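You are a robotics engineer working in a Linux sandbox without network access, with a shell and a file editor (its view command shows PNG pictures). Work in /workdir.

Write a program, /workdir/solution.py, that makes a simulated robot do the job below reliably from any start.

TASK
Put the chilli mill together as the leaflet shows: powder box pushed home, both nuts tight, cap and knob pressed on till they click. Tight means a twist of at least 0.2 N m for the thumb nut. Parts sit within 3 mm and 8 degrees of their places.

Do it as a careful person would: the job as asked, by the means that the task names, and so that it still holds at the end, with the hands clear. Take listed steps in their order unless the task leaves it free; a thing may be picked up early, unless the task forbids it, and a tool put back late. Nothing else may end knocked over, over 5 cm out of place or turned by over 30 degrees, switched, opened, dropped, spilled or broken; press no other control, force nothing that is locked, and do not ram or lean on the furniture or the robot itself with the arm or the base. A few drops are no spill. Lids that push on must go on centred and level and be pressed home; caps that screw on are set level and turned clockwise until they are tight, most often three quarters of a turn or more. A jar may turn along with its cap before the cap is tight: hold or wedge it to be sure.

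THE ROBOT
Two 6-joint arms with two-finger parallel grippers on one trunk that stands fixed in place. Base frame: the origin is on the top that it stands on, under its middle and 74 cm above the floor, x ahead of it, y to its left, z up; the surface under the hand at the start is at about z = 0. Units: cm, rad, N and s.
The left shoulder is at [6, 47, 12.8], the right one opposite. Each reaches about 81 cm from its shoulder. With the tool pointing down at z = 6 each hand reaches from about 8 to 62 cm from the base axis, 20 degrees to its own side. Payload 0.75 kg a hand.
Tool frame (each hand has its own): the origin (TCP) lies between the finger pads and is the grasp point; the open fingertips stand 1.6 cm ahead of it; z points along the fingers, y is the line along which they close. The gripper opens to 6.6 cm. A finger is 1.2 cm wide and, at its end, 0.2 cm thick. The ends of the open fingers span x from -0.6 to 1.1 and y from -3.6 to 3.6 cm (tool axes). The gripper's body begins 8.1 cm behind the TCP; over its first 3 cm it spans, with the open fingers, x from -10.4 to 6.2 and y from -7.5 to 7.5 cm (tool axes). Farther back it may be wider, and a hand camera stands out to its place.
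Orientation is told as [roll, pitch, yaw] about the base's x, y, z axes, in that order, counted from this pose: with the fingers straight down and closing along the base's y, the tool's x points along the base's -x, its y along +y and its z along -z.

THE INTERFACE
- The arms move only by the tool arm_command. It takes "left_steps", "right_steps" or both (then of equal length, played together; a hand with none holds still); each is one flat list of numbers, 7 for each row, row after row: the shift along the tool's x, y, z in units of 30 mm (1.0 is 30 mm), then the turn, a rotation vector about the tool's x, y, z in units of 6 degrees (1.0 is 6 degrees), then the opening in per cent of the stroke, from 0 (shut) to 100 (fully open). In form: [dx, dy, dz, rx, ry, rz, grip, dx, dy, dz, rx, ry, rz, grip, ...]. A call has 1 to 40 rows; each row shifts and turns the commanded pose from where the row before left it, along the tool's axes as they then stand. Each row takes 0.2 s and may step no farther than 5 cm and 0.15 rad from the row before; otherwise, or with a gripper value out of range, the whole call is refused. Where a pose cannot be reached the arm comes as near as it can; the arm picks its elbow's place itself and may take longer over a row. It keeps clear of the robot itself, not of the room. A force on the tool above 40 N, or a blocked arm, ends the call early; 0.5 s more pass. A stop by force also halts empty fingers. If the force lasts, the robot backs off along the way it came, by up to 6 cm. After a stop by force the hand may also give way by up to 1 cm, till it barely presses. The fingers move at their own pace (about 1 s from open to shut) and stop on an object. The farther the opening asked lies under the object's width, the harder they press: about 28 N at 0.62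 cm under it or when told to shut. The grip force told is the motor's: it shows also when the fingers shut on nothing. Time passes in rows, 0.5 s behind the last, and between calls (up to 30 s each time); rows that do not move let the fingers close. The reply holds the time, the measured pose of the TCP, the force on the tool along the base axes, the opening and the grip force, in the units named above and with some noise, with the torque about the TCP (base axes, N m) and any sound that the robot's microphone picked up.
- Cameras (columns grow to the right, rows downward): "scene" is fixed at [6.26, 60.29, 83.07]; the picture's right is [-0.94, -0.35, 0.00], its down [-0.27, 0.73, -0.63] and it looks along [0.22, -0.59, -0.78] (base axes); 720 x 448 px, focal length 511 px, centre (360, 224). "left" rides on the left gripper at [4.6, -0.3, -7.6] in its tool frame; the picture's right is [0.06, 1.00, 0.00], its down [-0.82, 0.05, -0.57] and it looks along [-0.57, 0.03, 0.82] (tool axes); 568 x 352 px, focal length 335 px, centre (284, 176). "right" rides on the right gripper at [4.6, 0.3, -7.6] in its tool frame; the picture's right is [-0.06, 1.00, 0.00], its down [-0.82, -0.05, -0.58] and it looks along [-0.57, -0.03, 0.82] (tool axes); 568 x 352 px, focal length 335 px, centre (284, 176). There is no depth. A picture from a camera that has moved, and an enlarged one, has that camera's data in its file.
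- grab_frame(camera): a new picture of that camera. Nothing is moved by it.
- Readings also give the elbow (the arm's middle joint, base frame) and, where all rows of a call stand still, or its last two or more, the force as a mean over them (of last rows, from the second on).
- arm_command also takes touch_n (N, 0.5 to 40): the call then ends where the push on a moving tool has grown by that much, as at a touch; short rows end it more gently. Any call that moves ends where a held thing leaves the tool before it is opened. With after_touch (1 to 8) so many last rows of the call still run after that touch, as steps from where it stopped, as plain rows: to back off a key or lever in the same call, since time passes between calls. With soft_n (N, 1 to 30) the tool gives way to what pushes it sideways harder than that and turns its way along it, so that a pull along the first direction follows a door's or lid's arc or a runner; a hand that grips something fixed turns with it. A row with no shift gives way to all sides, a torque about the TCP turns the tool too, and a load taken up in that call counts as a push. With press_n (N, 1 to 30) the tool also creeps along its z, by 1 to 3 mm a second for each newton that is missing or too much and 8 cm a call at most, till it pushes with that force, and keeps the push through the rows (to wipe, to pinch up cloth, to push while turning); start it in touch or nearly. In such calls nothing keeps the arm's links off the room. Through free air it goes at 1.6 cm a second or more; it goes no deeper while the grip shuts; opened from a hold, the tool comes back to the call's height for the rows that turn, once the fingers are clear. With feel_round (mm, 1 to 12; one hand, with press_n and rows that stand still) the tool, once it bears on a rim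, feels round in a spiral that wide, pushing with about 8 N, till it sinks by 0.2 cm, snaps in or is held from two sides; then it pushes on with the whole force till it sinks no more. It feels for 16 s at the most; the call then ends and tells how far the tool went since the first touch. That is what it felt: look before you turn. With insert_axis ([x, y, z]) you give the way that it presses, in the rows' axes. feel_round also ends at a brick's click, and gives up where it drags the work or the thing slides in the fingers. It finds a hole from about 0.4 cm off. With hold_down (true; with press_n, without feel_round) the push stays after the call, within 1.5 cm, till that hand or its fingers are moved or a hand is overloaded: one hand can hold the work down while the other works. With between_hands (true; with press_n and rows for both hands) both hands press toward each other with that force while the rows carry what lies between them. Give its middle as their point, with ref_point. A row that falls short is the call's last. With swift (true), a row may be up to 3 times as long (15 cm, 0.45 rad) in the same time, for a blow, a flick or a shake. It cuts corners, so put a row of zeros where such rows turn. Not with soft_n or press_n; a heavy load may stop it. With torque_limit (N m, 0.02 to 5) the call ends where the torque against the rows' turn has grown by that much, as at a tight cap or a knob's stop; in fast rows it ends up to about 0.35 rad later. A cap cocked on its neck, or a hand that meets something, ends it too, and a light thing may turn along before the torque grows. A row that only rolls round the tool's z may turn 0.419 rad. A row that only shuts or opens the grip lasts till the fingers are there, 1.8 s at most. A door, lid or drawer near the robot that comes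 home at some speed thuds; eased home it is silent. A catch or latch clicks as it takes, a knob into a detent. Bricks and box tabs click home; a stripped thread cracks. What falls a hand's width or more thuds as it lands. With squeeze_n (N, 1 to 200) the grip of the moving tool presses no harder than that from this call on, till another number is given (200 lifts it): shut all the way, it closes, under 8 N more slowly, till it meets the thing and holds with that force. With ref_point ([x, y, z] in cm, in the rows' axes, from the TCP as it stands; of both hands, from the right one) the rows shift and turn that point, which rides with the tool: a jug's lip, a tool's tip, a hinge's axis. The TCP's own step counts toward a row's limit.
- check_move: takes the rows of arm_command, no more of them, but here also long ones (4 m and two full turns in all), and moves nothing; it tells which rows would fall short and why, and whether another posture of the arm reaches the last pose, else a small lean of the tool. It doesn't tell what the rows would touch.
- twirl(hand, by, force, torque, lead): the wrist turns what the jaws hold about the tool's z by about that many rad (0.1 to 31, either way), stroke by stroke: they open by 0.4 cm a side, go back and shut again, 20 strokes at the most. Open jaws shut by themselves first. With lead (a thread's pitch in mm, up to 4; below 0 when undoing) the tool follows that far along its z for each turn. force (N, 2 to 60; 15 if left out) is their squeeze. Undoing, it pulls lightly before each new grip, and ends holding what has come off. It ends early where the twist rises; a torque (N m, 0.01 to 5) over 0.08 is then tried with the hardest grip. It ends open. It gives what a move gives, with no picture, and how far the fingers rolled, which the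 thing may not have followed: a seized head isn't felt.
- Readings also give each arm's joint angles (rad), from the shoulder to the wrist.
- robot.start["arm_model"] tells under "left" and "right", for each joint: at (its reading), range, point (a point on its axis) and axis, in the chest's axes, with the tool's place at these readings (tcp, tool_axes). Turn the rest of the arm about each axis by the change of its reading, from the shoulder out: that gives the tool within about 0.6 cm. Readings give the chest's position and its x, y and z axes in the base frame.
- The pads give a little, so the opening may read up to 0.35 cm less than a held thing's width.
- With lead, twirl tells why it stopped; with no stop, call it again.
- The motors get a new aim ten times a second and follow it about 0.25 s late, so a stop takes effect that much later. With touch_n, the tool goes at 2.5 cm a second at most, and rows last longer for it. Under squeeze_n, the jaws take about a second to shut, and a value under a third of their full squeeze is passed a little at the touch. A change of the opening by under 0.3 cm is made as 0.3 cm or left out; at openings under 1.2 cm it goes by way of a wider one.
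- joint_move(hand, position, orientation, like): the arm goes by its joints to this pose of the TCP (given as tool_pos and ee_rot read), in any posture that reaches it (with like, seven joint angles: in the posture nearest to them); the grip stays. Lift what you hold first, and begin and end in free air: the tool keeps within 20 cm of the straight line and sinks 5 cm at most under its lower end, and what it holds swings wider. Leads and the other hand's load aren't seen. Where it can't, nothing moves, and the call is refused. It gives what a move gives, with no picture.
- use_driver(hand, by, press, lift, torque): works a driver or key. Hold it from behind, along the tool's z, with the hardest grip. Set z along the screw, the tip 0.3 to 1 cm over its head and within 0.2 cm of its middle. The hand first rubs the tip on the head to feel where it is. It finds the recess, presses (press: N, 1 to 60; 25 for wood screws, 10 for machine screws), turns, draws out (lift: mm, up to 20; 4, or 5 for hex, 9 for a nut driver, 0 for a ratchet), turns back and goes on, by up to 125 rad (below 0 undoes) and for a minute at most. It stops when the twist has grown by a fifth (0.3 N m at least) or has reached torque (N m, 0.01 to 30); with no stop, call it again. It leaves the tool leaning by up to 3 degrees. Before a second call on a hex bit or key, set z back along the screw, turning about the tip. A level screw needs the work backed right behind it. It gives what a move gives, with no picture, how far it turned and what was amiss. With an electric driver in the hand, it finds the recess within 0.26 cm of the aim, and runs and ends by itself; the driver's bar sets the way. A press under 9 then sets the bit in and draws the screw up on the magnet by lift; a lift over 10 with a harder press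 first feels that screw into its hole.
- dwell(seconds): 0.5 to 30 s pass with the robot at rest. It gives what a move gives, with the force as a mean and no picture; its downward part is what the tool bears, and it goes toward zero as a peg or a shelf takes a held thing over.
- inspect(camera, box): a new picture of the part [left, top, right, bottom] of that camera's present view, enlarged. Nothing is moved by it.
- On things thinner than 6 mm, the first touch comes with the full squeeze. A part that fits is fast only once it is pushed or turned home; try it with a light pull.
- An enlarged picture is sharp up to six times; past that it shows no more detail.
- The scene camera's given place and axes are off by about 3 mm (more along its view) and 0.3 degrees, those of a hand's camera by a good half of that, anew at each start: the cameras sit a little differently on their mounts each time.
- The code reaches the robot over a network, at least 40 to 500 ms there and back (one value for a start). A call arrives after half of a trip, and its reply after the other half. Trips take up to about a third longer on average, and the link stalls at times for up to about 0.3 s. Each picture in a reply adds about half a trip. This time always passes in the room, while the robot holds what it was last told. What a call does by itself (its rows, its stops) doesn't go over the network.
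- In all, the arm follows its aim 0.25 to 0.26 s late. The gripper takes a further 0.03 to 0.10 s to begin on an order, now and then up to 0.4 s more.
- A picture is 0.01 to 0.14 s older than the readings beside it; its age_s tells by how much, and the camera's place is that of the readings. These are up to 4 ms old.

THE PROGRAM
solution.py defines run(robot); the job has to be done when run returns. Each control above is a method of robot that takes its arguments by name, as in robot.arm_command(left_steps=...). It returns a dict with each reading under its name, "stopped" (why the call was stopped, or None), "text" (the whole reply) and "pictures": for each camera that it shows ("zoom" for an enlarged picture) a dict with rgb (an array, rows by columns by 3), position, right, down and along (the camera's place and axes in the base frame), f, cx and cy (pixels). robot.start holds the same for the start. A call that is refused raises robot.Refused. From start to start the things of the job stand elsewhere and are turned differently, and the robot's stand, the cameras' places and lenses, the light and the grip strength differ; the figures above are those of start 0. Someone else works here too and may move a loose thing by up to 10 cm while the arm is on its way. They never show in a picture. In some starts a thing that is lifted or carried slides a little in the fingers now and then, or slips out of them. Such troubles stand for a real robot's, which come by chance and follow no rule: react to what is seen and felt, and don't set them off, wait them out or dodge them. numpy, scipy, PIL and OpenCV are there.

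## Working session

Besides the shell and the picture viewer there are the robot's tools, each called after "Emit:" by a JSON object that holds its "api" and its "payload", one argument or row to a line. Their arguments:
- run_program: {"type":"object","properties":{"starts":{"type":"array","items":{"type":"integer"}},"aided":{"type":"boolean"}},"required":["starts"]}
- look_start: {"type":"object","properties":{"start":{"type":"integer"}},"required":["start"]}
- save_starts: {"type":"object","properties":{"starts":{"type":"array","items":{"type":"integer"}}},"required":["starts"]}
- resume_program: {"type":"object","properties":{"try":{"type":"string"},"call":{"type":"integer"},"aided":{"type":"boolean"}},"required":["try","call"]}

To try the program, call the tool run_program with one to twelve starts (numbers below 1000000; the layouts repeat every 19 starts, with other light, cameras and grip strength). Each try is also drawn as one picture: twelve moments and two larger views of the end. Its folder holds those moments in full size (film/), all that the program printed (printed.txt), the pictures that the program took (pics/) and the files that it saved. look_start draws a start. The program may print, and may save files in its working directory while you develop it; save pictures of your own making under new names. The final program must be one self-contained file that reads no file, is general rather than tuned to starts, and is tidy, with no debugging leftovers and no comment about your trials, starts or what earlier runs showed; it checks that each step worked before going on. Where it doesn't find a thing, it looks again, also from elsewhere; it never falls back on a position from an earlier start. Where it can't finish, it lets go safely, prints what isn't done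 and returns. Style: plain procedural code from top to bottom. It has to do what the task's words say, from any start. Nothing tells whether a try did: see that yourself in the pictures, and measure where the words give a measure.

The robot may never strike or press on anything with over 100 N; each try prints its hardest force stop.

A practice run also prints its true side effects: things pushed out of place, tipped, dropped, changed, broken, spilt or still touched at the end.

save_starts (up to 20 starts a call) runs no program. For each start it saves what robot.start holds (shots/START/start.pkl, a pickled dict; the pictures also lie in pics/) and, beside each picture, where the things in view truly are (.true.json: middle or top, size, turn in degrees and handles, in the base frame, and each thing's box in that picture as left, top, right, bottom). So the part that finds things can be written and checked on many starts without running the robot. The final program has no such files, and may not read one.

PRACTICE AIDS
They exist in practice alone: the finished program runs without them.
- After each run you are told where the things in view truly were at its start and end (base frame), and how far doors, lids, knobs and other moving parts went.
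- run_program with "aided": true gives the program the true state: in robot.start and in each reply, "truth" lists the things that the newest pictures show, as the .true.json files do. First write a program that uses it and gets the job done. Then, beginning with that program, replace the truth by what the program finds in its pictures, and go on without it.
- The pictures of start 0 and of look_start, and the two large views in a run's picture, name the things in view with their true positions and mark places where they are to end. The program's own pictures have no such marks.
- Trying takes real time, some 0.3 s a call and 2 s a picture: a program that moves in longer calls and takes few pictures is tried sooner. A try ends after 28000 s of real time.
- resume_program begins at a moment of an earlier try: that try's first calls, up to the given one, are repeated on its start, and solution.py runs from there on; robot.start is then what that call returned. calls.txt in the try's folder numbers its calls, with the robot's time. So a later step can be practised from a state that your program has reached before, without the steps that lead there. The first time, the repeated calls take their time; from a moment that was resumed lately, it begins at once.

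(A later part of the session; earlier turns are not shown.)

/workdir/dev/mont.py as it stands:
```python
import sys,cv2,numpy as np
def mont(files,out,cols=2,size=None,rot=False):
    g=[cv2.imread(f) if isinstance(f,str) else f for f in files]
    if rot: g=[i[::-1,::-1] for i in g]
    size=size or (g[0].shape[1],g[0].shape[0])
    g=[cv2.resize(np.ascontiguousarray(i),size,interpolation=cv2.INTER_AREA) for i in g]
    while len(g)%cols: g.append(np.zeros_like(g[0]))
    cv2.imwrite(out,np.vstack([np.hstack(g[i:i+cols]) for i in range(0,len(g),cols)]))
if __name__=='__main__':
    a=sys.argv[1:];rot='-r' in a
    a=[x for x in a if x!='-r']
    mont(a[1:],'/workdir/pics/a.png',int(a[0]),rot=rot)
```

```bash
cd /workdir; cat src/80*.py src/90*.py; cat dev/hooks.py
```

```text
# ---------------------------------------------------------------- the steps of the leaflet

# For each part that goes on from above: the height over its seat at which it is first measured, the fits that it
# passes on its way down (height, width of the search, turn of the search), and the height at which it is let go.
WAYS_DOWN = {
    "spindle": (4.2, [(1.6, 0.25, 0)], -0.1),
    "ring": (3.5, [(0.8, 0.25, 0)], 0.1),
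    "hopper": (4.5, [(1.3, 0.25, 0)], -0.05),
    "bar": (6.7, [(5.75, 0.25, 0), (4.35, 0.15, 0), (2.75, 0.15, 0)], -0.05),
    "nut": (2.8, [(1.15, 0.25, 0)], 0.35),
    "spacer": (6.0, [(5.05, 0.25, 0), (3.65, 0.15, 0), (2.05, 0.15, 0)], 0.0),
    "crank": (4.0, [(3.0, 0.25, 0), (1.6, 0.06, 0.2)], 0.0),
    "cap": (2.5, [(1.45, 0.25, 0)], 0.45),
    "knob": (4.0, [(2.0, 0.25, 0)], 0.55),
}
STUDS = 1.85                                # how high the studs stand over the posts
ROLL_END = 2.7                              # how far the last joint turns either way in a stroke
NUT_GAP = 3.5                               # at this opening the fingers clear both the nut and the spindle
TIGHT = 0.22                                # N m as read: what the task asks, and the wrist's own friction
BOX_CORNER = np.array([3.6, 5.8, 0.0])      # the corner of the box that goes in first


def onto_studs(hand, seat):
    """Lower the bar along the spindle till both studs are in its holes; one that misses tips the bar in the fingers."""
    for wide in (0.0, 0.14, 0.28):
        sink(hand, seat, STUDS + 0.15, 0.35, 0.3, 0.04)
        spiral = [above(hand, shifted(seat, wide * share * heading(13 * share)) @ frame(yaw=wide / 8 * np.sin(19 * share)),
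                        STUDS + 0.1 - 0.65 * share) for share in np.linspace(0, 1, 30 if wide else 3)]
        nudge(hand, spiral, foot(hand), RUBBING if wide else FINE, 0.05, rest=1)
        if gauge(hand) and height_over(hand, seat) + POST_X * abs(held_pose(hand)[2, 0]) < STUDS - 0.12:
            return True
        slide(hand, above(hand, seat, STUDS + 0.9), 0.5)
        gauge(hand)
    return False


def go_down(hand, name, seat):
    """Measure the held part over its seat and lower it through its fits; tells whether it went through them all."""
    near, fits, rest = WAYS_DOWN[kind_of(name)]
    if abs(height_over(hand, seat) - near) > 0.6:
        slide(hand, above(hand, seat, near), 1.5)
    insist(gauge(hand) or gauge(hand), "the %s is not seen in the hand" % name)
    sink(hand, seat, fits[0][0] + 0.7, 0.5, 0.3, 0.015)
    insist(gauge(hand) or gauge(hand), "the %s is not seen in the hand" % name)
    if not all(enter(hand, seat, mouth, wide, swing) for mouth, wide, swing in fits):
        return False
    if name == "bar" and not onto_studs(hand, seat):
        return False
    lower(hand, seat, rest)
    return True


def lift_off(hand, height):
    """Draw the held part straight up till its foot is that high over the table."""
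    relax(hand)
    draw(hand, max(height - held_pose(hand)[2, 3], 0.3) * UP, 0.8)


def lies_home(hand, name, seat):
    """Whether the lowered part, still in the fingers, is down and level."""
    gauge(hand)
    return height_over(hand, seat) < WAYS_DOWN[kind_of(name)][2] + 0.55 and tilt_of(held_pose(hand)) < 0.1


def put_on(hand, name, seat):
    """Lower the part that hangs over the mill into its place, with a new start if it catches while it is held."""
    for _ in range(4):
        home = go_down(hand, name, seat) and (kind_of(name) == "nut" or lies_home(hand, name, seat))
        if home or not holds(hand, state["arms"][hand]["held"]["width"]):
            return
        lift_off(hand, seat[2, 3] + WAYS_DOWN[kind_of(name)][0])
    raise Trouble("the %s does not go into its place" % name)


def leave(hand, name):
    return let_go(hand, PARTS[kind_of(name)]["width"] + (0.8 if name == "ring" else 1.3), -6.5 * tool(hand)[:3, 2])


def take_again(hand, held, grip):
    """Take hold of a part on the mill once more, with the tool at this pose."""
    slide(hand, within_reach(hand, along(grip, -2.5)), 1.5)
    creep(hand, grip, way=grip[:3, 2], gaps=(1.6, 0.8, 0.3, 0.0), within=0.1)
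    set_fingers(hand, 0, squeeze_n=200)
    state["arms"][hand]["held"] = held
    insist(holds(hand, held["width"]), "the %s is not in its place" % held["name"])


def fit_loose(hand, name, proud=0.0):
    """Lay a part in its place, or up to `proud` over it; tells its seat and where the hand let go."""
    seat = take(hand, name)
    held = dict(state["arms"][hand]["held"])
    bring(hand, name, seat)
    for _ in range(3):
        put_on(hand, name, seat)
        release = leave(hand, name)
        if seated(hand, name, seat, proud):
            return seat, release
        pose = place_of(hand, name, shifted(seat, (proud / 2 + 0.5) * UP))
        take_again(hand, dict(held), release if pose is None else mill_place() @ pose @ inverse(held["pose"]))
        lift_off(hand, seat[2, 3] + WAYS_DOWN[kind_of(name)][0])
    raise Trouble("the %s does not stay in its place" % name)


def box_at(hand, depth, height, aside=0.0, yaw=0.0):
    """The tool's pose that holds the box, nose down a little, with a far corner that deep in the mill and that far aside."""
    corner = frame((BOX_CORNER[0] + aside, FACE_Y + depth, 1.6 + height), turn(yaw * UP) @ turn([-0.03, 0, 0]))
    return tool_for(hand, mill_place() @ corner @ frame(-BOX_CORNER))


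def start_box(hand):
    """Feed the held box into its opening, or draw it out again; tells whether it went in.

    It is set on the ledge askew, goes in with one corner, is laid against that side of the opening and is straightened."""
    slide(hand, box_at(hand, -2.4, 1.1, -0.45, 0.16), 1.0)
    insist(gauge(hand) or gauge(hand), "the box is not seen in the hand")
    corner = carry(state["arms"][hand]["held"]["pose"], BOX_CORNER)
    creep(hand, box_at(hand, -0.45, 1.1, -0.45, 0.16), corner, mill_place()[:3, 1], gaps=(1.1, 0.5, 0.0), within=0.12)
    for stop in ((-0.45, -0.25, -0.45, 0.16), (0.65, -0.25, -0.45, 0.16), (0.65, -0.25, 0.6, 0.16),
                 (1.1, -0.2, 0.5, 0.08), (2.4, -0.15, 0.1, 0.0)):
        slide(hand, box_at(hand, *stop), 0.4)
    if gauge(hand) and carry(inverse(mill_place()) @ held_pose(hand), BOX_CORNER * (0, 1, 0))[1] > FACE_Y + 1.4:
        return True
    draw(hand, -5 * mill_place()[:3, 1] + 0.2 * UP, 0.8)
    return False


def push_box(hand):
    """Push the box home with a fingertip on either side of its knob, and look whether it is there."""
    def pushing(depth):
        return mill_place() @ hand_pose((0, FACE_Y - 0.6 + depth, 3.9), np.pi / 2, 0.6) @ frame((0.3, 0, -1.5))

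    travel(hand, pushing(-6.5), 12, opening=3.4)
    slide(hand, pushing(-0.6), 1.0)
    for depth in (-0.3, 0.0, 0.3, 0.6):
        follow(hand, [pushing(depth)], allow=FINE)
    draw(hand, -6 * tool(hand)[:3, 2], 2.5)
    slide(hand, mill_place() @ hand_pose((0, FACE_Y - 8, 14), np.pi / 2, 0.25), opening=STROKE)
    axes = np.kron(np.eye(2), mill_place()[:3, :3])
    sliding = axes @ spread((0.05, 0.5, 0.02), (0.004, 0.004, 0.01)) @ axes.T
    views = both_views(hand)
    found = measure(views, "box", mill_place() @ SEATS["box"], sliding)
    return found["share"] > 0.33 and (inverse(mill_place()) @ found["pose"])[1, 3] > SEATS["box"][1, 3] - 0.2


def fit_box(hand, name):
    seat = take(hand, name)
    travel(hand, box_at(hand, -4.5, 1.6, -0.45, 0.16), 10)
    insist(start_box(hand) or start_box(hand), "the box does not go into the mill")
    slide(hand, box_at(hand, 5.4, -0.15), 1.0)
    leave(hand, name)
    state["fitted"][name] = seat
    insist(any(push_box(hand) for _ in range(3)), "the box is not home")


def shift_grip(hand, nut, roll_to):
    """Let go of the nut, roll the wrist back above it and set the fingers round it anew, by sight; tells where it is."""
    set_fingers(hand, NUT_GAP)
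    draw(hand, nut + 3.7 * UP - tool(hand)[:3, 3], 1.0)
    roll(hand, roll_to - state["arms"][hand]["joints"][5], NUT_GAP)
    seen = seen_at(look(hand), "nut", frame(nut), 0.4, 0.25)
    nut = nut if seen is None else seen[:3, 3]
    creep(hand, hand_pose(nut + 2.05 * UP, facing(tool(hand))), gaps=(0.9, 0.3, 0.0), within=0.12, give=0.025, beyond=0.2)
    return nut


def tighten(hand):
    """Turn the nut on in small steps with the hardest grip; tells the greatest twist that it has taken."""
    twists = [0.0]
    while len(twists) < 13 and twists[-1] < 0.35:
        twists.append(roll(hand, 0.04, 0, squeeze_n=200)[hand + "_moment"][2])
    return np.sort(twists)[-2:].mean()


def screw_down(hand, name, seat):
    """Run the nut down its stud in long strokes of the wrist and tighten it; tells the twist that it has taken."""
    arm, twists, stiff = state["arms"][hand], [], False
    nut, arm["held"] = held_pose(hand)[:3, 3], None
    relax(hand)
    for stroke in range(18):
        nut = shift_grip(hand, nut, 0.0 if stiff else -ROLL_END)
        twist = tighten(hand) if stiff else 0.0
        if twist > 0.14:
            twists.append(twist)
            if twist > 0.29 or len(twists) == 3:
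                break
            roll(hand, 0.4, 0, squeeze_n=200)
            continue
        reply = roll(hand, ROLL_END - arm["joints"][5], 0, squeeze_n=14, torque_limit=0.12)
        stiff = bool(reply["stopped"]) or reply[hand + "_moment"][2] > 0.14 or stroke > 8
        if holds(hand, PARTS["nut"]["width"]):
            state["fitted"][name] = seat
        elif name not in state["fitted"]:
            break
    return max(twists, default=0.0)


def fit_nut(hand, name):
    seat = take(hand, name)
    bring(hand, name, seat)
    put_on(hand, name, seat)
    twist = screw_down(hand, name, seat)
    leave(hand, name)
    insist(twist > TIGHT and seated(hand, name, seat), "the %s is not tight" % name)


def point_crank(hand):
    """Turn the crank by its hub till it points to the mill's back."""
    fitted = state["fitted"]
    for turns_left in range(4, -1, -1):
        found = measure(both_views(hand), "crank", mill_place() @ fitted["crank"], spread(0.08, (0.035, 0.035, 0.12)))
        fitted["crank"] = inverse(mill_place()) @ found["pose"]
        miss = wrap(yaw_of(SEATS["crank"]) - yaw_of(fitted["crank"]))
        if found["share"] > 0.35 and abs(miss) < (0.035 if turns_left > 2 else 0.07 if turns_left else 0.11):
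            return
        if found["share"] > 0.35 and turns_left:
            hub = mill_place() @ hand_pose(SEATS["crank"][:3, 3] + 2.2 * UP, yaw_of(fitted["crank"]) + np.pi)
            travel(hand, within_reach(hand, shifted(hub, 4.5 * UP)), 0, opening=4.0)
            if creep(hand, hub, gaps=(2.8, 1.5, 0.6, 0.0), within=0.1) < 0.4:
                roll(hand, -miss, 0, squeeze_n=14)
                fitted.update({name: frame(yaw=miss) @ fitted[name] for name in ("crank", "knob") if name in fitted})
            let_go(hand, 3.6, 5 * UP)
    raise Trouble("the crank does not point to the mill's back")


def fit_crank(hand, name):
    fit_loose(hand, name)
    point_crank(hand)


def set_on_pin(hand, name):
    """Set a part that has to be pressed home on its pin, and note where the shut fingertips would meet its top."""
    seat, release = fit_loose(hand, name, 0.8)
    top = seat[2, 3] + 0.25 + SHAPES[name][0]["profile"][:, 1].max()
    state["touches"][name] = hand_pose((*release[:2, 3], top + FINGERTIP), facing(release))
    return seat


def press(hand, name):
    """Set the shut fingertips on a part and press ever harder; tells whether it has clicked."""
    touch, clicks = state["touches"][name], state["clicks"]
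    travel(hand, within_reach(hand, shifted(touch, 2.2 * UP)), 0)
    set_fingers(hand, 0)
    creep(hand, touch, (0, 0, FINGERTIP), gaps=(0.9, 0.4, 0.0))
    for _ in range(28):
        if state["clicks"] > clicks or state["reading"]["stopped"]:
            break
        nudge(hand, [frame((*touch[:2, 3], tool(hand)[2, 3] - 0.3), touch[:3, :3])], (0, 0, FINGERTIP), rest=1)
    relax(hand)
    draw(hand, touch[:3, 3] + 2.8 * UP - tool(hand)[:3, 3], 1.0)
    set_fingers(hand, STROKE)
    return state["clicks"] > clicks


def fit_cap(hand, name):
    clicks = state["clicks"]
    seat = set_on_pin(hand, name)
    clicked = state["clicks"] > clicks or any(press(hand, name) for _ in range(3))
    insist(clicked and seated(hand, name, seat), "the cap has not clicked home")


def squeeze_knob(hand, seat):
    """Press the knob home between a finger on its top and one under the crank; tells whether it has clicked.

    Pressed from above alone, the crank would lever the cap off."""
    clicks, knob = state["clicks"], carry(mill_place() @ seat, 0.4 * UP)
    approach = yaw_of(mill_place()) - np.pi / 2 + 0.6
    grip = hand_pose(1.5 * UP, approach, np.pi / 2) @ frame(yaw=np.pi / 2) @ PAD
    level = along(shifted(grip, knob), -7)
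    upright = hand_pose(level[:3, 3] + 8.5 * UP, approach - np.pi / 2)
    way = line(upright, shifted(level, 5 * UP)) + line(shifted(level, 5 * UP), level)
    travel(hand, within_reach(hand, upright), 0, opening=STROKE)
    follow(hand, way)
    for _ in range(3):
        seen = seen_at(look(hand), "knob", frame(knob), 0.7, 0.7, 0.04)
        if seen is not None:
            slide(hand, along(shifted(grip, seen[:3, 3]), -3.5), 1.5)
            seen = seen_at(look(hand), "knob", seen, 0.25, 0.25, 0.04)
        if seen is not None:
            creep(hand, shifted(grip, seen[:3, 3]), way=grip[:3, 2], gaps=(2.4, 1.5, 0.7, 0.0), within=0.08)
            play(hand, [], opening=0, rest=4, squeeze_n=200)
            set_fingers(hand, STROKE)
        draw(hand, ((level[:3, 3] - tool(hand)[:3, 3]) @ grip[:3, 2]) * grip[:3, 2], 1.5)
        if state["clicks"] > clicks:
            break
    follow(hand, way[::-1] + [within_reach(hand, upright)])
    return state["clicks"] > clicks


def fit_knob(hand, name):
    point_crank(hand)
    clicks, pops = state["clicks"], state["pops"]
    seat = set_on_pin(hand, name)
    clicked = state["clicks"] > clicks or squeeze_knob(hand, seat) or any(press(hand, name) for _ in range(2))
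    insist(clicked, "the knob has not clicked home")
    insist(state["pops"] == pops or any(press(hand, "cap") for _ in range(3)), "the cap has come loose")
    travel(hand, within_reach(hand, shifted(state["touches"]["cap"], 5.5 * UP)), 0, opening=STROKE)
    point_crank(hand)
    insist(seated(hand, name, seat_of(name)), "the knob is not in its place")


# ---------------------------------------------------------------- the whole job

# The parts in the leaflet's order, each with its step and the point of the mill that the other hand watches meanwhile.
STEPS = [
    ("box", fit_box, (0, -6, 6)),
    ("spindle", fit_loose, (0, 0, 11)),
    ("ring", fit_loose, (0, 0, 11)),
    ("hopper", fit_loose, (0, 0, 11)),
    ("bar", fit_loose, (0, 0, 15)),
    ("first nut", fit_nut, (0, 0, 15)),
    ("second nut", fit_nut, (0, 0, 15)),
    ("spacer", fit_loose, (0, 0, 15)),
    ("crank", fit_crank, (0, 0, 17)),
    ("cap", fit_cap, (0, 0, 17)),
    ("knob", fit_knob, (0, 0, 17)),
]


def put_back(hand):
    """Lay what the hand holds back where it was taken from."""
    held = state["arms"][hand]["held"]
    if held and holds(hand, held["width"]):
        if np.linalg.norm(held_pose(hand)[:2, 3] - mill_place()[:2, 3]) < 9:
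            lift_off(hand, SEATS[held["name"]][2, 3] + PARTS[kind_of(held["name"])].get("over", 0) + SAG)
        travel(hand, tool_for(hand, shifted(held["from"], 2.5 * UP)), max(tool(hand)[2, 3], 10), step=2.5)
        creep(hand, tool_for(hand, held["from"]), foot(hand), gaps=(1.8, 1.0, 0.4, 0.0))
    if held:
        leave(hand, held["name"])


def do_step(name, step, point):
    hand = PARTS[kind_of(name)]["hand"]
    for tries_left in (3, 2, 1, 0):
        try:
            if "spindle" not in state["fitted"]:
                place_mill()
            if state["watcher"] != (other(hand), point):
                watch_mill(other(hand), point)
            return step(hand, name)
        except Trouble:
            put_back(hand)
            if not tries_left or name in state["fitted"]:
                raise


def run(robot):
    set_up(robot)
    to_do = list(STEPS)
    try:
        survey()
        while to_do:
            do_step(*to_do[0])
            to_do.pop(0)
        print("The mill is put together.")
    except (Trouble, robot.Refused) as trouble:
        print("Stopped: %s. Not done: %s." % (trouble, ", ".join(step[0] for step in to_do)))
    for hand in HANDS:
        try:
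            put_back(hand)
            make_room(hand)
        except (Trouble, robot.Refused) as trouble:
            print("The %s hand is not clear: %s." % (hand, trouble))

# ================= development hooks =================
import pickle, time, traceback, os
np.set_printoptions(precision=2,suppress=True,linewidth=200)
LOG=open('log.txt','a'); _t0=time.time(); _n=[0]
def note(*a):
    print('%4d %5.0f'%(_n[0],state['reading']['clock'] if state else 0),*a,file=LOG,flush=True)
def show(T):
    if T is None: return 'None'
    if T[2,2]<0: return '<%.2f %.2f %.2f y%.1f t%.1f>'%(*T[:3,3],np.degrees(np.arctan2(-T[0,1],T[1,1])),np.degrees(tilt_of(T)))
    return '(%.2f %.2f %.2f y%.1f t%.1f)'%(*T[:3,3],np.degrees(yaw_of(T)),np.degrees(tilt_of(T)))
def overlay(view,items,gap=4):
    im=np.ascontiguousarray(view['rgb'][...,::-1]).copy()
    cs,_=cv2.findContours(view['covered'],cv2.RETR_LIST,cv2.CHAIN_APPROX_SIMPLE);cv2.drawContours(im,cs,-1,(255,100,0),1)
    for i,(sh,T,oth) in enumerate(items):
        e=visible_edges(view,sh,T,oth,gap=gap)
        for a in e['pixels']: im[int(a[1]),int(a[0])]=[(0,255,0),(255,255,0),(255,0,255),(0,255,255)][i%4]
    return im
TRUTH={};NUTS=[]
NAMES={'mill':'chilli mill','box':'powder box','spindle':'burr spindle','ring':'ring burr','hopper':'brass hopper','bar':'red bridge bar','nut':'thumb nut','spacer':'white spacer','crank':'black crank','cap':'domed cap','knob':'wooden crank knob','stand':'burr spindle'}
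class Spy:
    def __init__(s,r): s.r=r; s.start=r.start; s.Refused=r.Refused; s.keep(r.start)
    def keep(s,o):
        n=[t for t in o.get('truth',[]) if t['name']=='thumb nut']
        if n: NUTS[:]=n
        for t in o.get('truth',[]): TRUTH[t['name']]=dict(t,n=_n[0])
    def __getattr__(s,k):
        def f(**a):
            _n[0]+=1
            o=getattr(s.r,k)(**a); s.keep(o)
            ex=[l[:400].replace('the commanded pose','cp').replace('the force on the tool','force') for l in o['text'].split('\n') if l and not l.startswith(('clock','left_','right_','chest','taken','left joints','right joints','stops so far')) and 'times; it has' not in l]
            if (o['stopped'] or ex) and 'torque grew' not in str(ex): note('   !',k,{x:(np.round(y,2).tolist() if not isinstance(y,str) else y) for x,y in a.items() if 'steps' not in x},[e[:110] for e in ex],repr(o['stopped'])[:60])
            return o
        return f
def truth(n):
    n=kind_of(n);t=TRUTH.get(NAMES.get(n,n))
    if n=='nut': return [(t['centre'],t['yaw'],t['tilt']) for t in NUTS]
    return t and (t['centre'],t['yaw'],t['tilt'],t['foot_top_z'],'@%d'%t['n'])
def rel(n):
    m=TRUTH.get('chilli mill');n=kind_of(n)
    ts=NUTS if n=='nut' else [TRUTH.get(NAMES[n])]
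    if not m or not ts or not ts[0]: return ''
    M=inverse(frame(m['centre'][:2]+[0],yaw=np.radians(m['yaw'])))
    return 'REL '+' '.join('%s y%d t%d z%s'%(carry(M,t['centre'])[:2],wrap(t['yaw']-m['yaw'],360),t['tilt'],t['foot_top_z']) for t in ts)
_fit=fit;_hv=hand_view;LAST=[]
def flush(keep=0):
    while len(LAST)>keep:
        v=LAST.pop(0);cv2.imwrite('o%04d.jpg'%v['n'],overlay(dict(v,camera=np.eye(4)),v['items'][-4:]),[1,92])
def hand_view(h,p):
    flush(2);v=_hv(h,p);v['n']=_n[0];v['items']=[];LAST.append(v)
    pickle.dump(({k:v[k] for k in ('camera','tool','hand','white','covered')},{k:p[k] for k in ('rgb','f','cx','cy')},dict(TRUTH),state['arms'][h]['held'],dict(state['fitted']),mill_place(),state['arms'][h]['width']),open('v%04d.pkl'%_n[0],'wb'))
    return v
def fit(views,shape,guess,doubt,others=lambda v:()):
    f=_fit(views,shape,guess,doubt,others);f['moved']=twist_between(guess,f['pose'])
    for v in views:
        C=inverse(v['camera']);v['last']=f
        v['items']=[i for i in v['items'] if i[0][0] is not shape[0]]+[(shape,C@f['pose'],[(s,C@T) for s,T in others(v)])]
    return f
_sm=sight_mill
def sight_mill(view,learning=True):
    p=_sm(view,learning);f=view.get('last')
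    if learning or view.get('sur',9)>2: note('  mill',view['hand'][0],'%.2f %d s%.1f'%(f['share'],f['count'],view.get('sur',0)),f['moved'][:3],show(p),TRUTH and truth('mill')[:2] if 'chilli mill' in TRUTH else '')
    return p
def save(tag):
    keep={k:v for k,v in state.items() if k not in('robot','reading')}
    pickle.dump((keep,_n[0],TRUTH),open('state_%s.pkl'%tag,'wb'));note('SAVED',tag)
def restore(robot,path):
    keep,n,T=pickle.load(open(path,'rb'));state.clear();state.update(keep,robot=robot);state.setdefault('clicks',0);state.setdefault('pops',0);state.setdefault('watcher',None);state.setdefault('touches',{});_n[0]=n;TRUTH.update(T);take_reading(robot.start)

def inm(T): return show(inverse(mill_place())@T) if T is not None else None
_an=anchor
def anchor(view):
    c=view['camera'].copy();r=_an(view);f=view['last'];view['an']='%.2f/%d'%(f['share'],f['count']);return r
_me=measure;MEAS=[]
def measure(views,name,guess,doubt):
    f=_me(views,name,guess,doubt);MEAS.append('%.2f/%d %s'%(f['share'],f['count'],inm(f['pose'])));MEAS[:]=MEAS[-2:];f['views']=views;VIEWS[:]=views
    if not GAUGING[0]: note('  meas',name,inm(guess),'->',MEAS[-1],rel(name),' '.join(v['hand'][0]+v.get('an','') for v in views))
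    return f
_ga=gauge;GAUGING=[0];VIEWS=[]
def gauge(h):
    b=inm(held_pose(h));n=state['arms'][h]['held']['name'];GAUGING[0]=1
    r=_ga(h);GAUGING[0]=0;note('  gauge',n,b,'->',*MEAS,rel(n),' '.join(v['hand'][0]+v.get('an','') for v in VIEWS));return r
def st(tag,h):
    note(tag,inm(held_pose(h)) if state['arms'][h]['held'] else inm(tool(h)),state['reading'].get(h+'_mean force',state['reading'][h+'_force']),state['arms'][h]['width'])
_fm=fit_mill
def fit_mill(view,slack=0.):
    f=_fm(view,slack);view['sur']=f['surprise'];return f
_pl=play;TRACE=[0]
def play(h,path,*a,**k):
    q0=state['arms'][h]['joints'];r=_pl(h,path,*a,**k)
    if TRACE[0] and len(path):
        A=state['arms'][h];M=mill_place()[:3,:3];t=twist_between(forward(h,path[-1]+joint_offsets(h))[0],tool(h))
        note('      .',inm(held_pose(h) if A['held'] else tool(h)),'e',t[:3]@M,'A' if np.all(k.get('allow',1)==1) else 'f','dq',((path[-1]-q0)*1000).round().astype(int)[1:5],'miss',((A['joints']-path[-1])*1000).round().astype(int)[1:5],'lag',(A['lag']*1000).round().astype(int)[1:3],r[h+'_force'][2])
    return r
_bg=best_grip
def best_grip(h,name,P,pts,failed):
    g,s,c=_bg(h,name,P,pts,failed)
    if failed!=(): note('  grip',name,show(P),truth(name),show(P@g),'cost %.1f crowd %.1f'%(c,crowding(P@g,PARTS[kind_of(name)]['width']+1.6,pts)))
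    return g,s,c
_sa=seen_at
def seen_at(v,k,g,a,b,tilt=None):
    P=_sa(v,k,g,a,b,tilt);note('    seen',k,show(v['last']['pose']),'%.2f'%rating(v,k,v['last']),'' if P is not None else 'NOT THERE');return P
_gr=grasp
def grasp(h,name,P,g,w):
    r=_gr(h,name,P,g,w);note('  grasp',name,w,r,state['arms'][h]['width']);return r
_en=enter
def enter(h,seat,mouth,*a,**k):
    n=_n[0];r=_en(h,seat,mouth,*a,**k);st('  enter %.2f %s in %d calls'%(mouth,r,_n[0]-n),h);return r
_lo=lower
def lower(h,*a):
    _lo(h,*a);st('  lowered',h)
_ro=roll
def roll(h,a,o,**k):
    r=_ro(h,a,o,**k)
    if o==0: ROLLS.append('%.2f:%.2f%s'%(a,r[h+'_moment'][2],'S' if r['stopped'] else '')+('/%d'%r[h+'_finger_force'] if ROLLS and ROLLS[-1][:4]!='0.04' else '')+(' z%.1f'%tool(h)[2,3] if a>.1 else ''))
    return r
ROLLS=[];_sd=screw_down
def screw_down(h,name,seat):
    ROLLS.clear();r=_sd(h,name,seat);note('  screw','%.2f'%r,' '.join(ROLLS));return r
_os=onto_studs
def onto_studs(h,seat):
    r=_os(h,seat);st('  studs %s'%r,h);return r
_sq=squeeze_knob
def squeeze_knob(h,seat):
    TRACE[0]=1;r=_sq(h,seat);TRACE[0]=0;note('  squeeze',r,rel('cap'),rel('knob'));return r
_sf=set_fingers
def set_fingers(h,o,**k):
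    if TRACE[0]: note('    fingers',state['arms'][h]['width'],state['reading'][h+'_finger_force'],state['reading'][h+'_force'])
    return _sf(h,o,**k)
_ta=take_again
def take_again(*a):
    note('  AGAIN');return _ta(*a)
_lf=lift_off
def lift_off(*a):
    note('  LIFTOFF');return _lf(*a)
_sb=start_box
def start_box(h):
    r=_sb(h);note('  start_box',r);return r
_ds=do_step
def do_step(name,*a):
    try: _ds(name,*a)
    finally: note('==',name,rel(name)[:60] if 'nut' not in name else rel(name))
    save(name.replace(' ','_'))
_pb=put_back
def put_back(h):
    if 'Trouble' in traceback.format_exc(): note('TROUBLE',traceback.format_exc().strip().split('\n')[-1])
    _pb(h)
_run=run
def run(robot):
    try: _run(Spy(robot))
    except Exception: note(traceback.format_exc());print('CRASH')
    flush()
```

```bash
cd /workdir; cat dev/ed.py dev/t2.py dev/src.py dev/sum.sh; ls runs | tail -15; ls runs/052_start11 | grep -v '^[ov][0-9]' | head -20; grep -rn "getcwd" dev/*.py | head
```

```text
def sub(f,a,b):
    s=open('/workdir/src/'+f).read();assert s.count(a)==1,(f,a,s.count(a));open('/workdir/src/'+f,'w').write(s.replace(a,b))
def between(f,a,b,new):
    s=open('/workdir/src/'+f).read();assert s.count(a)==1,(f,a,s.count(a));i=s.index(a);j=s.index(b,i) if b else len(s);open('/workdir/src/'+f,'w').write(s[:i]+new+s[j:])
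def run(robot):
    robot=Spy(robot);h='right'
    try:
        restore(robot,'/workdir/runs/052_start11/state_hopper.pkl');A=state['arms'][h]
        watch_mill('left',(0,0,15));name='bar'
        seat=take(h,name);held=dict(A['held']);bring(h,name,seat)
        put_on(h,name,seat);note('PUT',rel('bar'),rel('spindle'))
        # a hole that misses: turn the seat a little
        for yaw in (.03,-.04):
            slide(h,above(h,seat,STUDS+.9),.5);gauge(h)
            s2=seat@frame(yaw=yaw);r=onto_studs(h,s2);note('OFF',yaw,r,rel('bar'),rel('spindle'))
        lift_off(h,seat[2,3]+6.7);gauge(h);note('LIFTED',rel('spindle'))
        put_on(h,name,seat);note('PUT',rel('bar'),rel('spindle'))
        # leave it on the studs' tops and take it again
        slide(h,above(h,seat,STUDS+.9),.5);gauge(h);sink(h,seat@frame(yaw=.06),STUDS,.3,.3,.03)
        release=leave(h,name);note('SEATED',seated(h,name,seat))
        pose=place_of(h,name,shifted(seat,.5*UP))
        take_again(h,dict(held),release if pose is None else mill_place()@pose@inverse(held['pose']))
        lift_off(h,seat[2,3]+6.7);put_on(h,name,seat);leave(h,name);note('SEATED',seated(h,name,seat))
    except Exception: note(traceback.format_exc())
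    flush()
import glob,pickle,sys
for _f in sorted(glob.glob('/workdir/src/*.py')): exec(compile(open(_f).read(),_f,'exec'))
np.set_printoptions(precision=2,suppress=True,linewidth=200)
np.seterr(all='ignore')
from mont import mont
def campose(p): return frame(p['position'],square_up(np.stack([p['right'],p['down'],p['along']],1)))
def overlay(view,items,k=1,gap=3):
    im=cv2.resize(np.ascontiguousarray(view['rgb'][...,::-1]),None,fx=k,fy=k,interpolation=cv2.INTER_CUBIC)
    cs,_=cv2.findContours(view['covered'],cv2.RETR_LIST,cv2.CHAIN_APPROX_SIMPLE);cv2.drawContours(im,[c*k for c in cs],-1,(255,100,0),1)
    for i,(sh,T) in enumerate(items):
        e=visible_edges(view,sh,T,[it for j,it in enumerate(items) if j!=i],gap=gap)
        for a in e['pixels']: im[int(a[1]*k),int(a[0]*k)]=[(0,255,0),(255,255,0),(255,0,255),(0,255,255)][i%4]
    return im
def lv(run,n):
    import glob
    d=glob.glob('/workdir/runs/%s*'%run)[0]
    k,p,T,held,fitted,M,w=pickle.load(open('%s/v%04d.pkl'%(d,n),'rb'))
    v=make_view(p,k['camera']);v.update(k,truth=T,held=held,fitted=fitted,mill=M,width=w);return v
def show(T):
    return '(%.2f %.2f %.2f y%.1f t%.1f)'%(*T[:3,3],np.degrees(yaw_of(T)),np.degrees(tilt_of(T)))
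def refine(make,p0,vp,doubt,rounds=4,prior=.15):
    """fit shape parameters p (dict) over views [(view,pose,others)]"""
    p=dict(p0);keys=list(p);vp=[list(x) for x in vp]
    for r in range(rounds):
        N=np.eye(len(keys))/prior**2;b=-N@np.array([p[k]-p0[k] for k in keys]);sh=make(p);shares=[]
        for x in vp:
            v,P=x[0],x[1];oth=x[2] if len(x)>2 else ()
            f=fit([v],sh,P,doubt,lambda v:oth);P=x[1]=f['pose'];shares.append(f['share'])
            e=visible_edges(v,sh,P,oth,gap=3);miss,cl=snap(v,e,5 if r<2 else 3)
            A=np.einsum('ni,nij->nj',e['normals'],pixel_motion(v,e['points'],P[:3,3]));B=[]
            near=carry(inverse(P),v['camera'][:3,3]);loc=carry(inverse(P),e['points'])
            from scipy.spatial import cKDTree
            def cloud(s): 
                q=[edges_of(so,near,.01) for so in s if so['weight']>0];return np.vstack([a for a,_ in q]),np.vstack([a for _,a in q])
            for k in keys:
                c,t=cloud(make({**p,k:p[k]+.02}));i=cKDTree(c).query(loc)[1];d=c[i]-loc;d-=t[i]*(d*t[i]).sum(1)[:,None]
                B.append(((project(v,carry(P,loc+d))-e['pixels'])*e['normals']).sum(1)/.02)
            B=np.array(B).T;w=e['weights']*cl/(1+(miss/(2.5 if r<2 else 1))**2)**2
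            H=np.linalg.inv(A.T@(w[:,None]*A)+np.linalg.inv(doubt));AB=A.T@(w[:,None]*B)
            N+=B.T@(w[:,None]*B)-AB.T@H@AB;b+=B.T@(w*miss)-AB.T@H@(A.T@(w*miss))
        d=np.linalg.solve(N,b)
        for k,x in zip(keys,d): p[k]+=x
    sd=np.sqrt(np.diag(np.linalg.inv(N)))
    print(' '.join('%s=%.3f(%.3f)'%(k,p[k],s) for k,s in zip(keys,sd)),np.array(shares))
    return p,vp
#!/bin/bash
# sum.sh RUN : troubles of each try
cd /workdir; for d in $(ls -dv runs/$1_*); do echo "$d $(tail -1 $d/printed.txt | cut -c1-120) [$(tail -1 $d/log.txt | cut -c1-10)]"; grep -E "TROUBLE|Traceback|Error|AGAIN|LIFTOFF|start_box False|grasp .* (False|None)|  ! |squeeze" $d/log.txt | grep -v -E "force changed by as much|'heard: snap'\]" | sed 's/arm_command //; s/; cp is now.*//' | cut -c1-${2:-130} | head -${3:-14}; done
050_start29
051_start29
052_start0
052_start1
052_start11
052_start12
052_start14
052_start15
052_start17
052_start18
052_start2
052_start3
052_start5
052_start7
053_start11
calls.txt
film
film.png
log.txt
pics
printed.txt
solution.py
state_box.pkl
state_hopper.pkl
state_ring.pkl
state_spindle.pkl
dev/t3.py:14:    print(os.getcwd(),os.path.exists('/workdir/src'))
```

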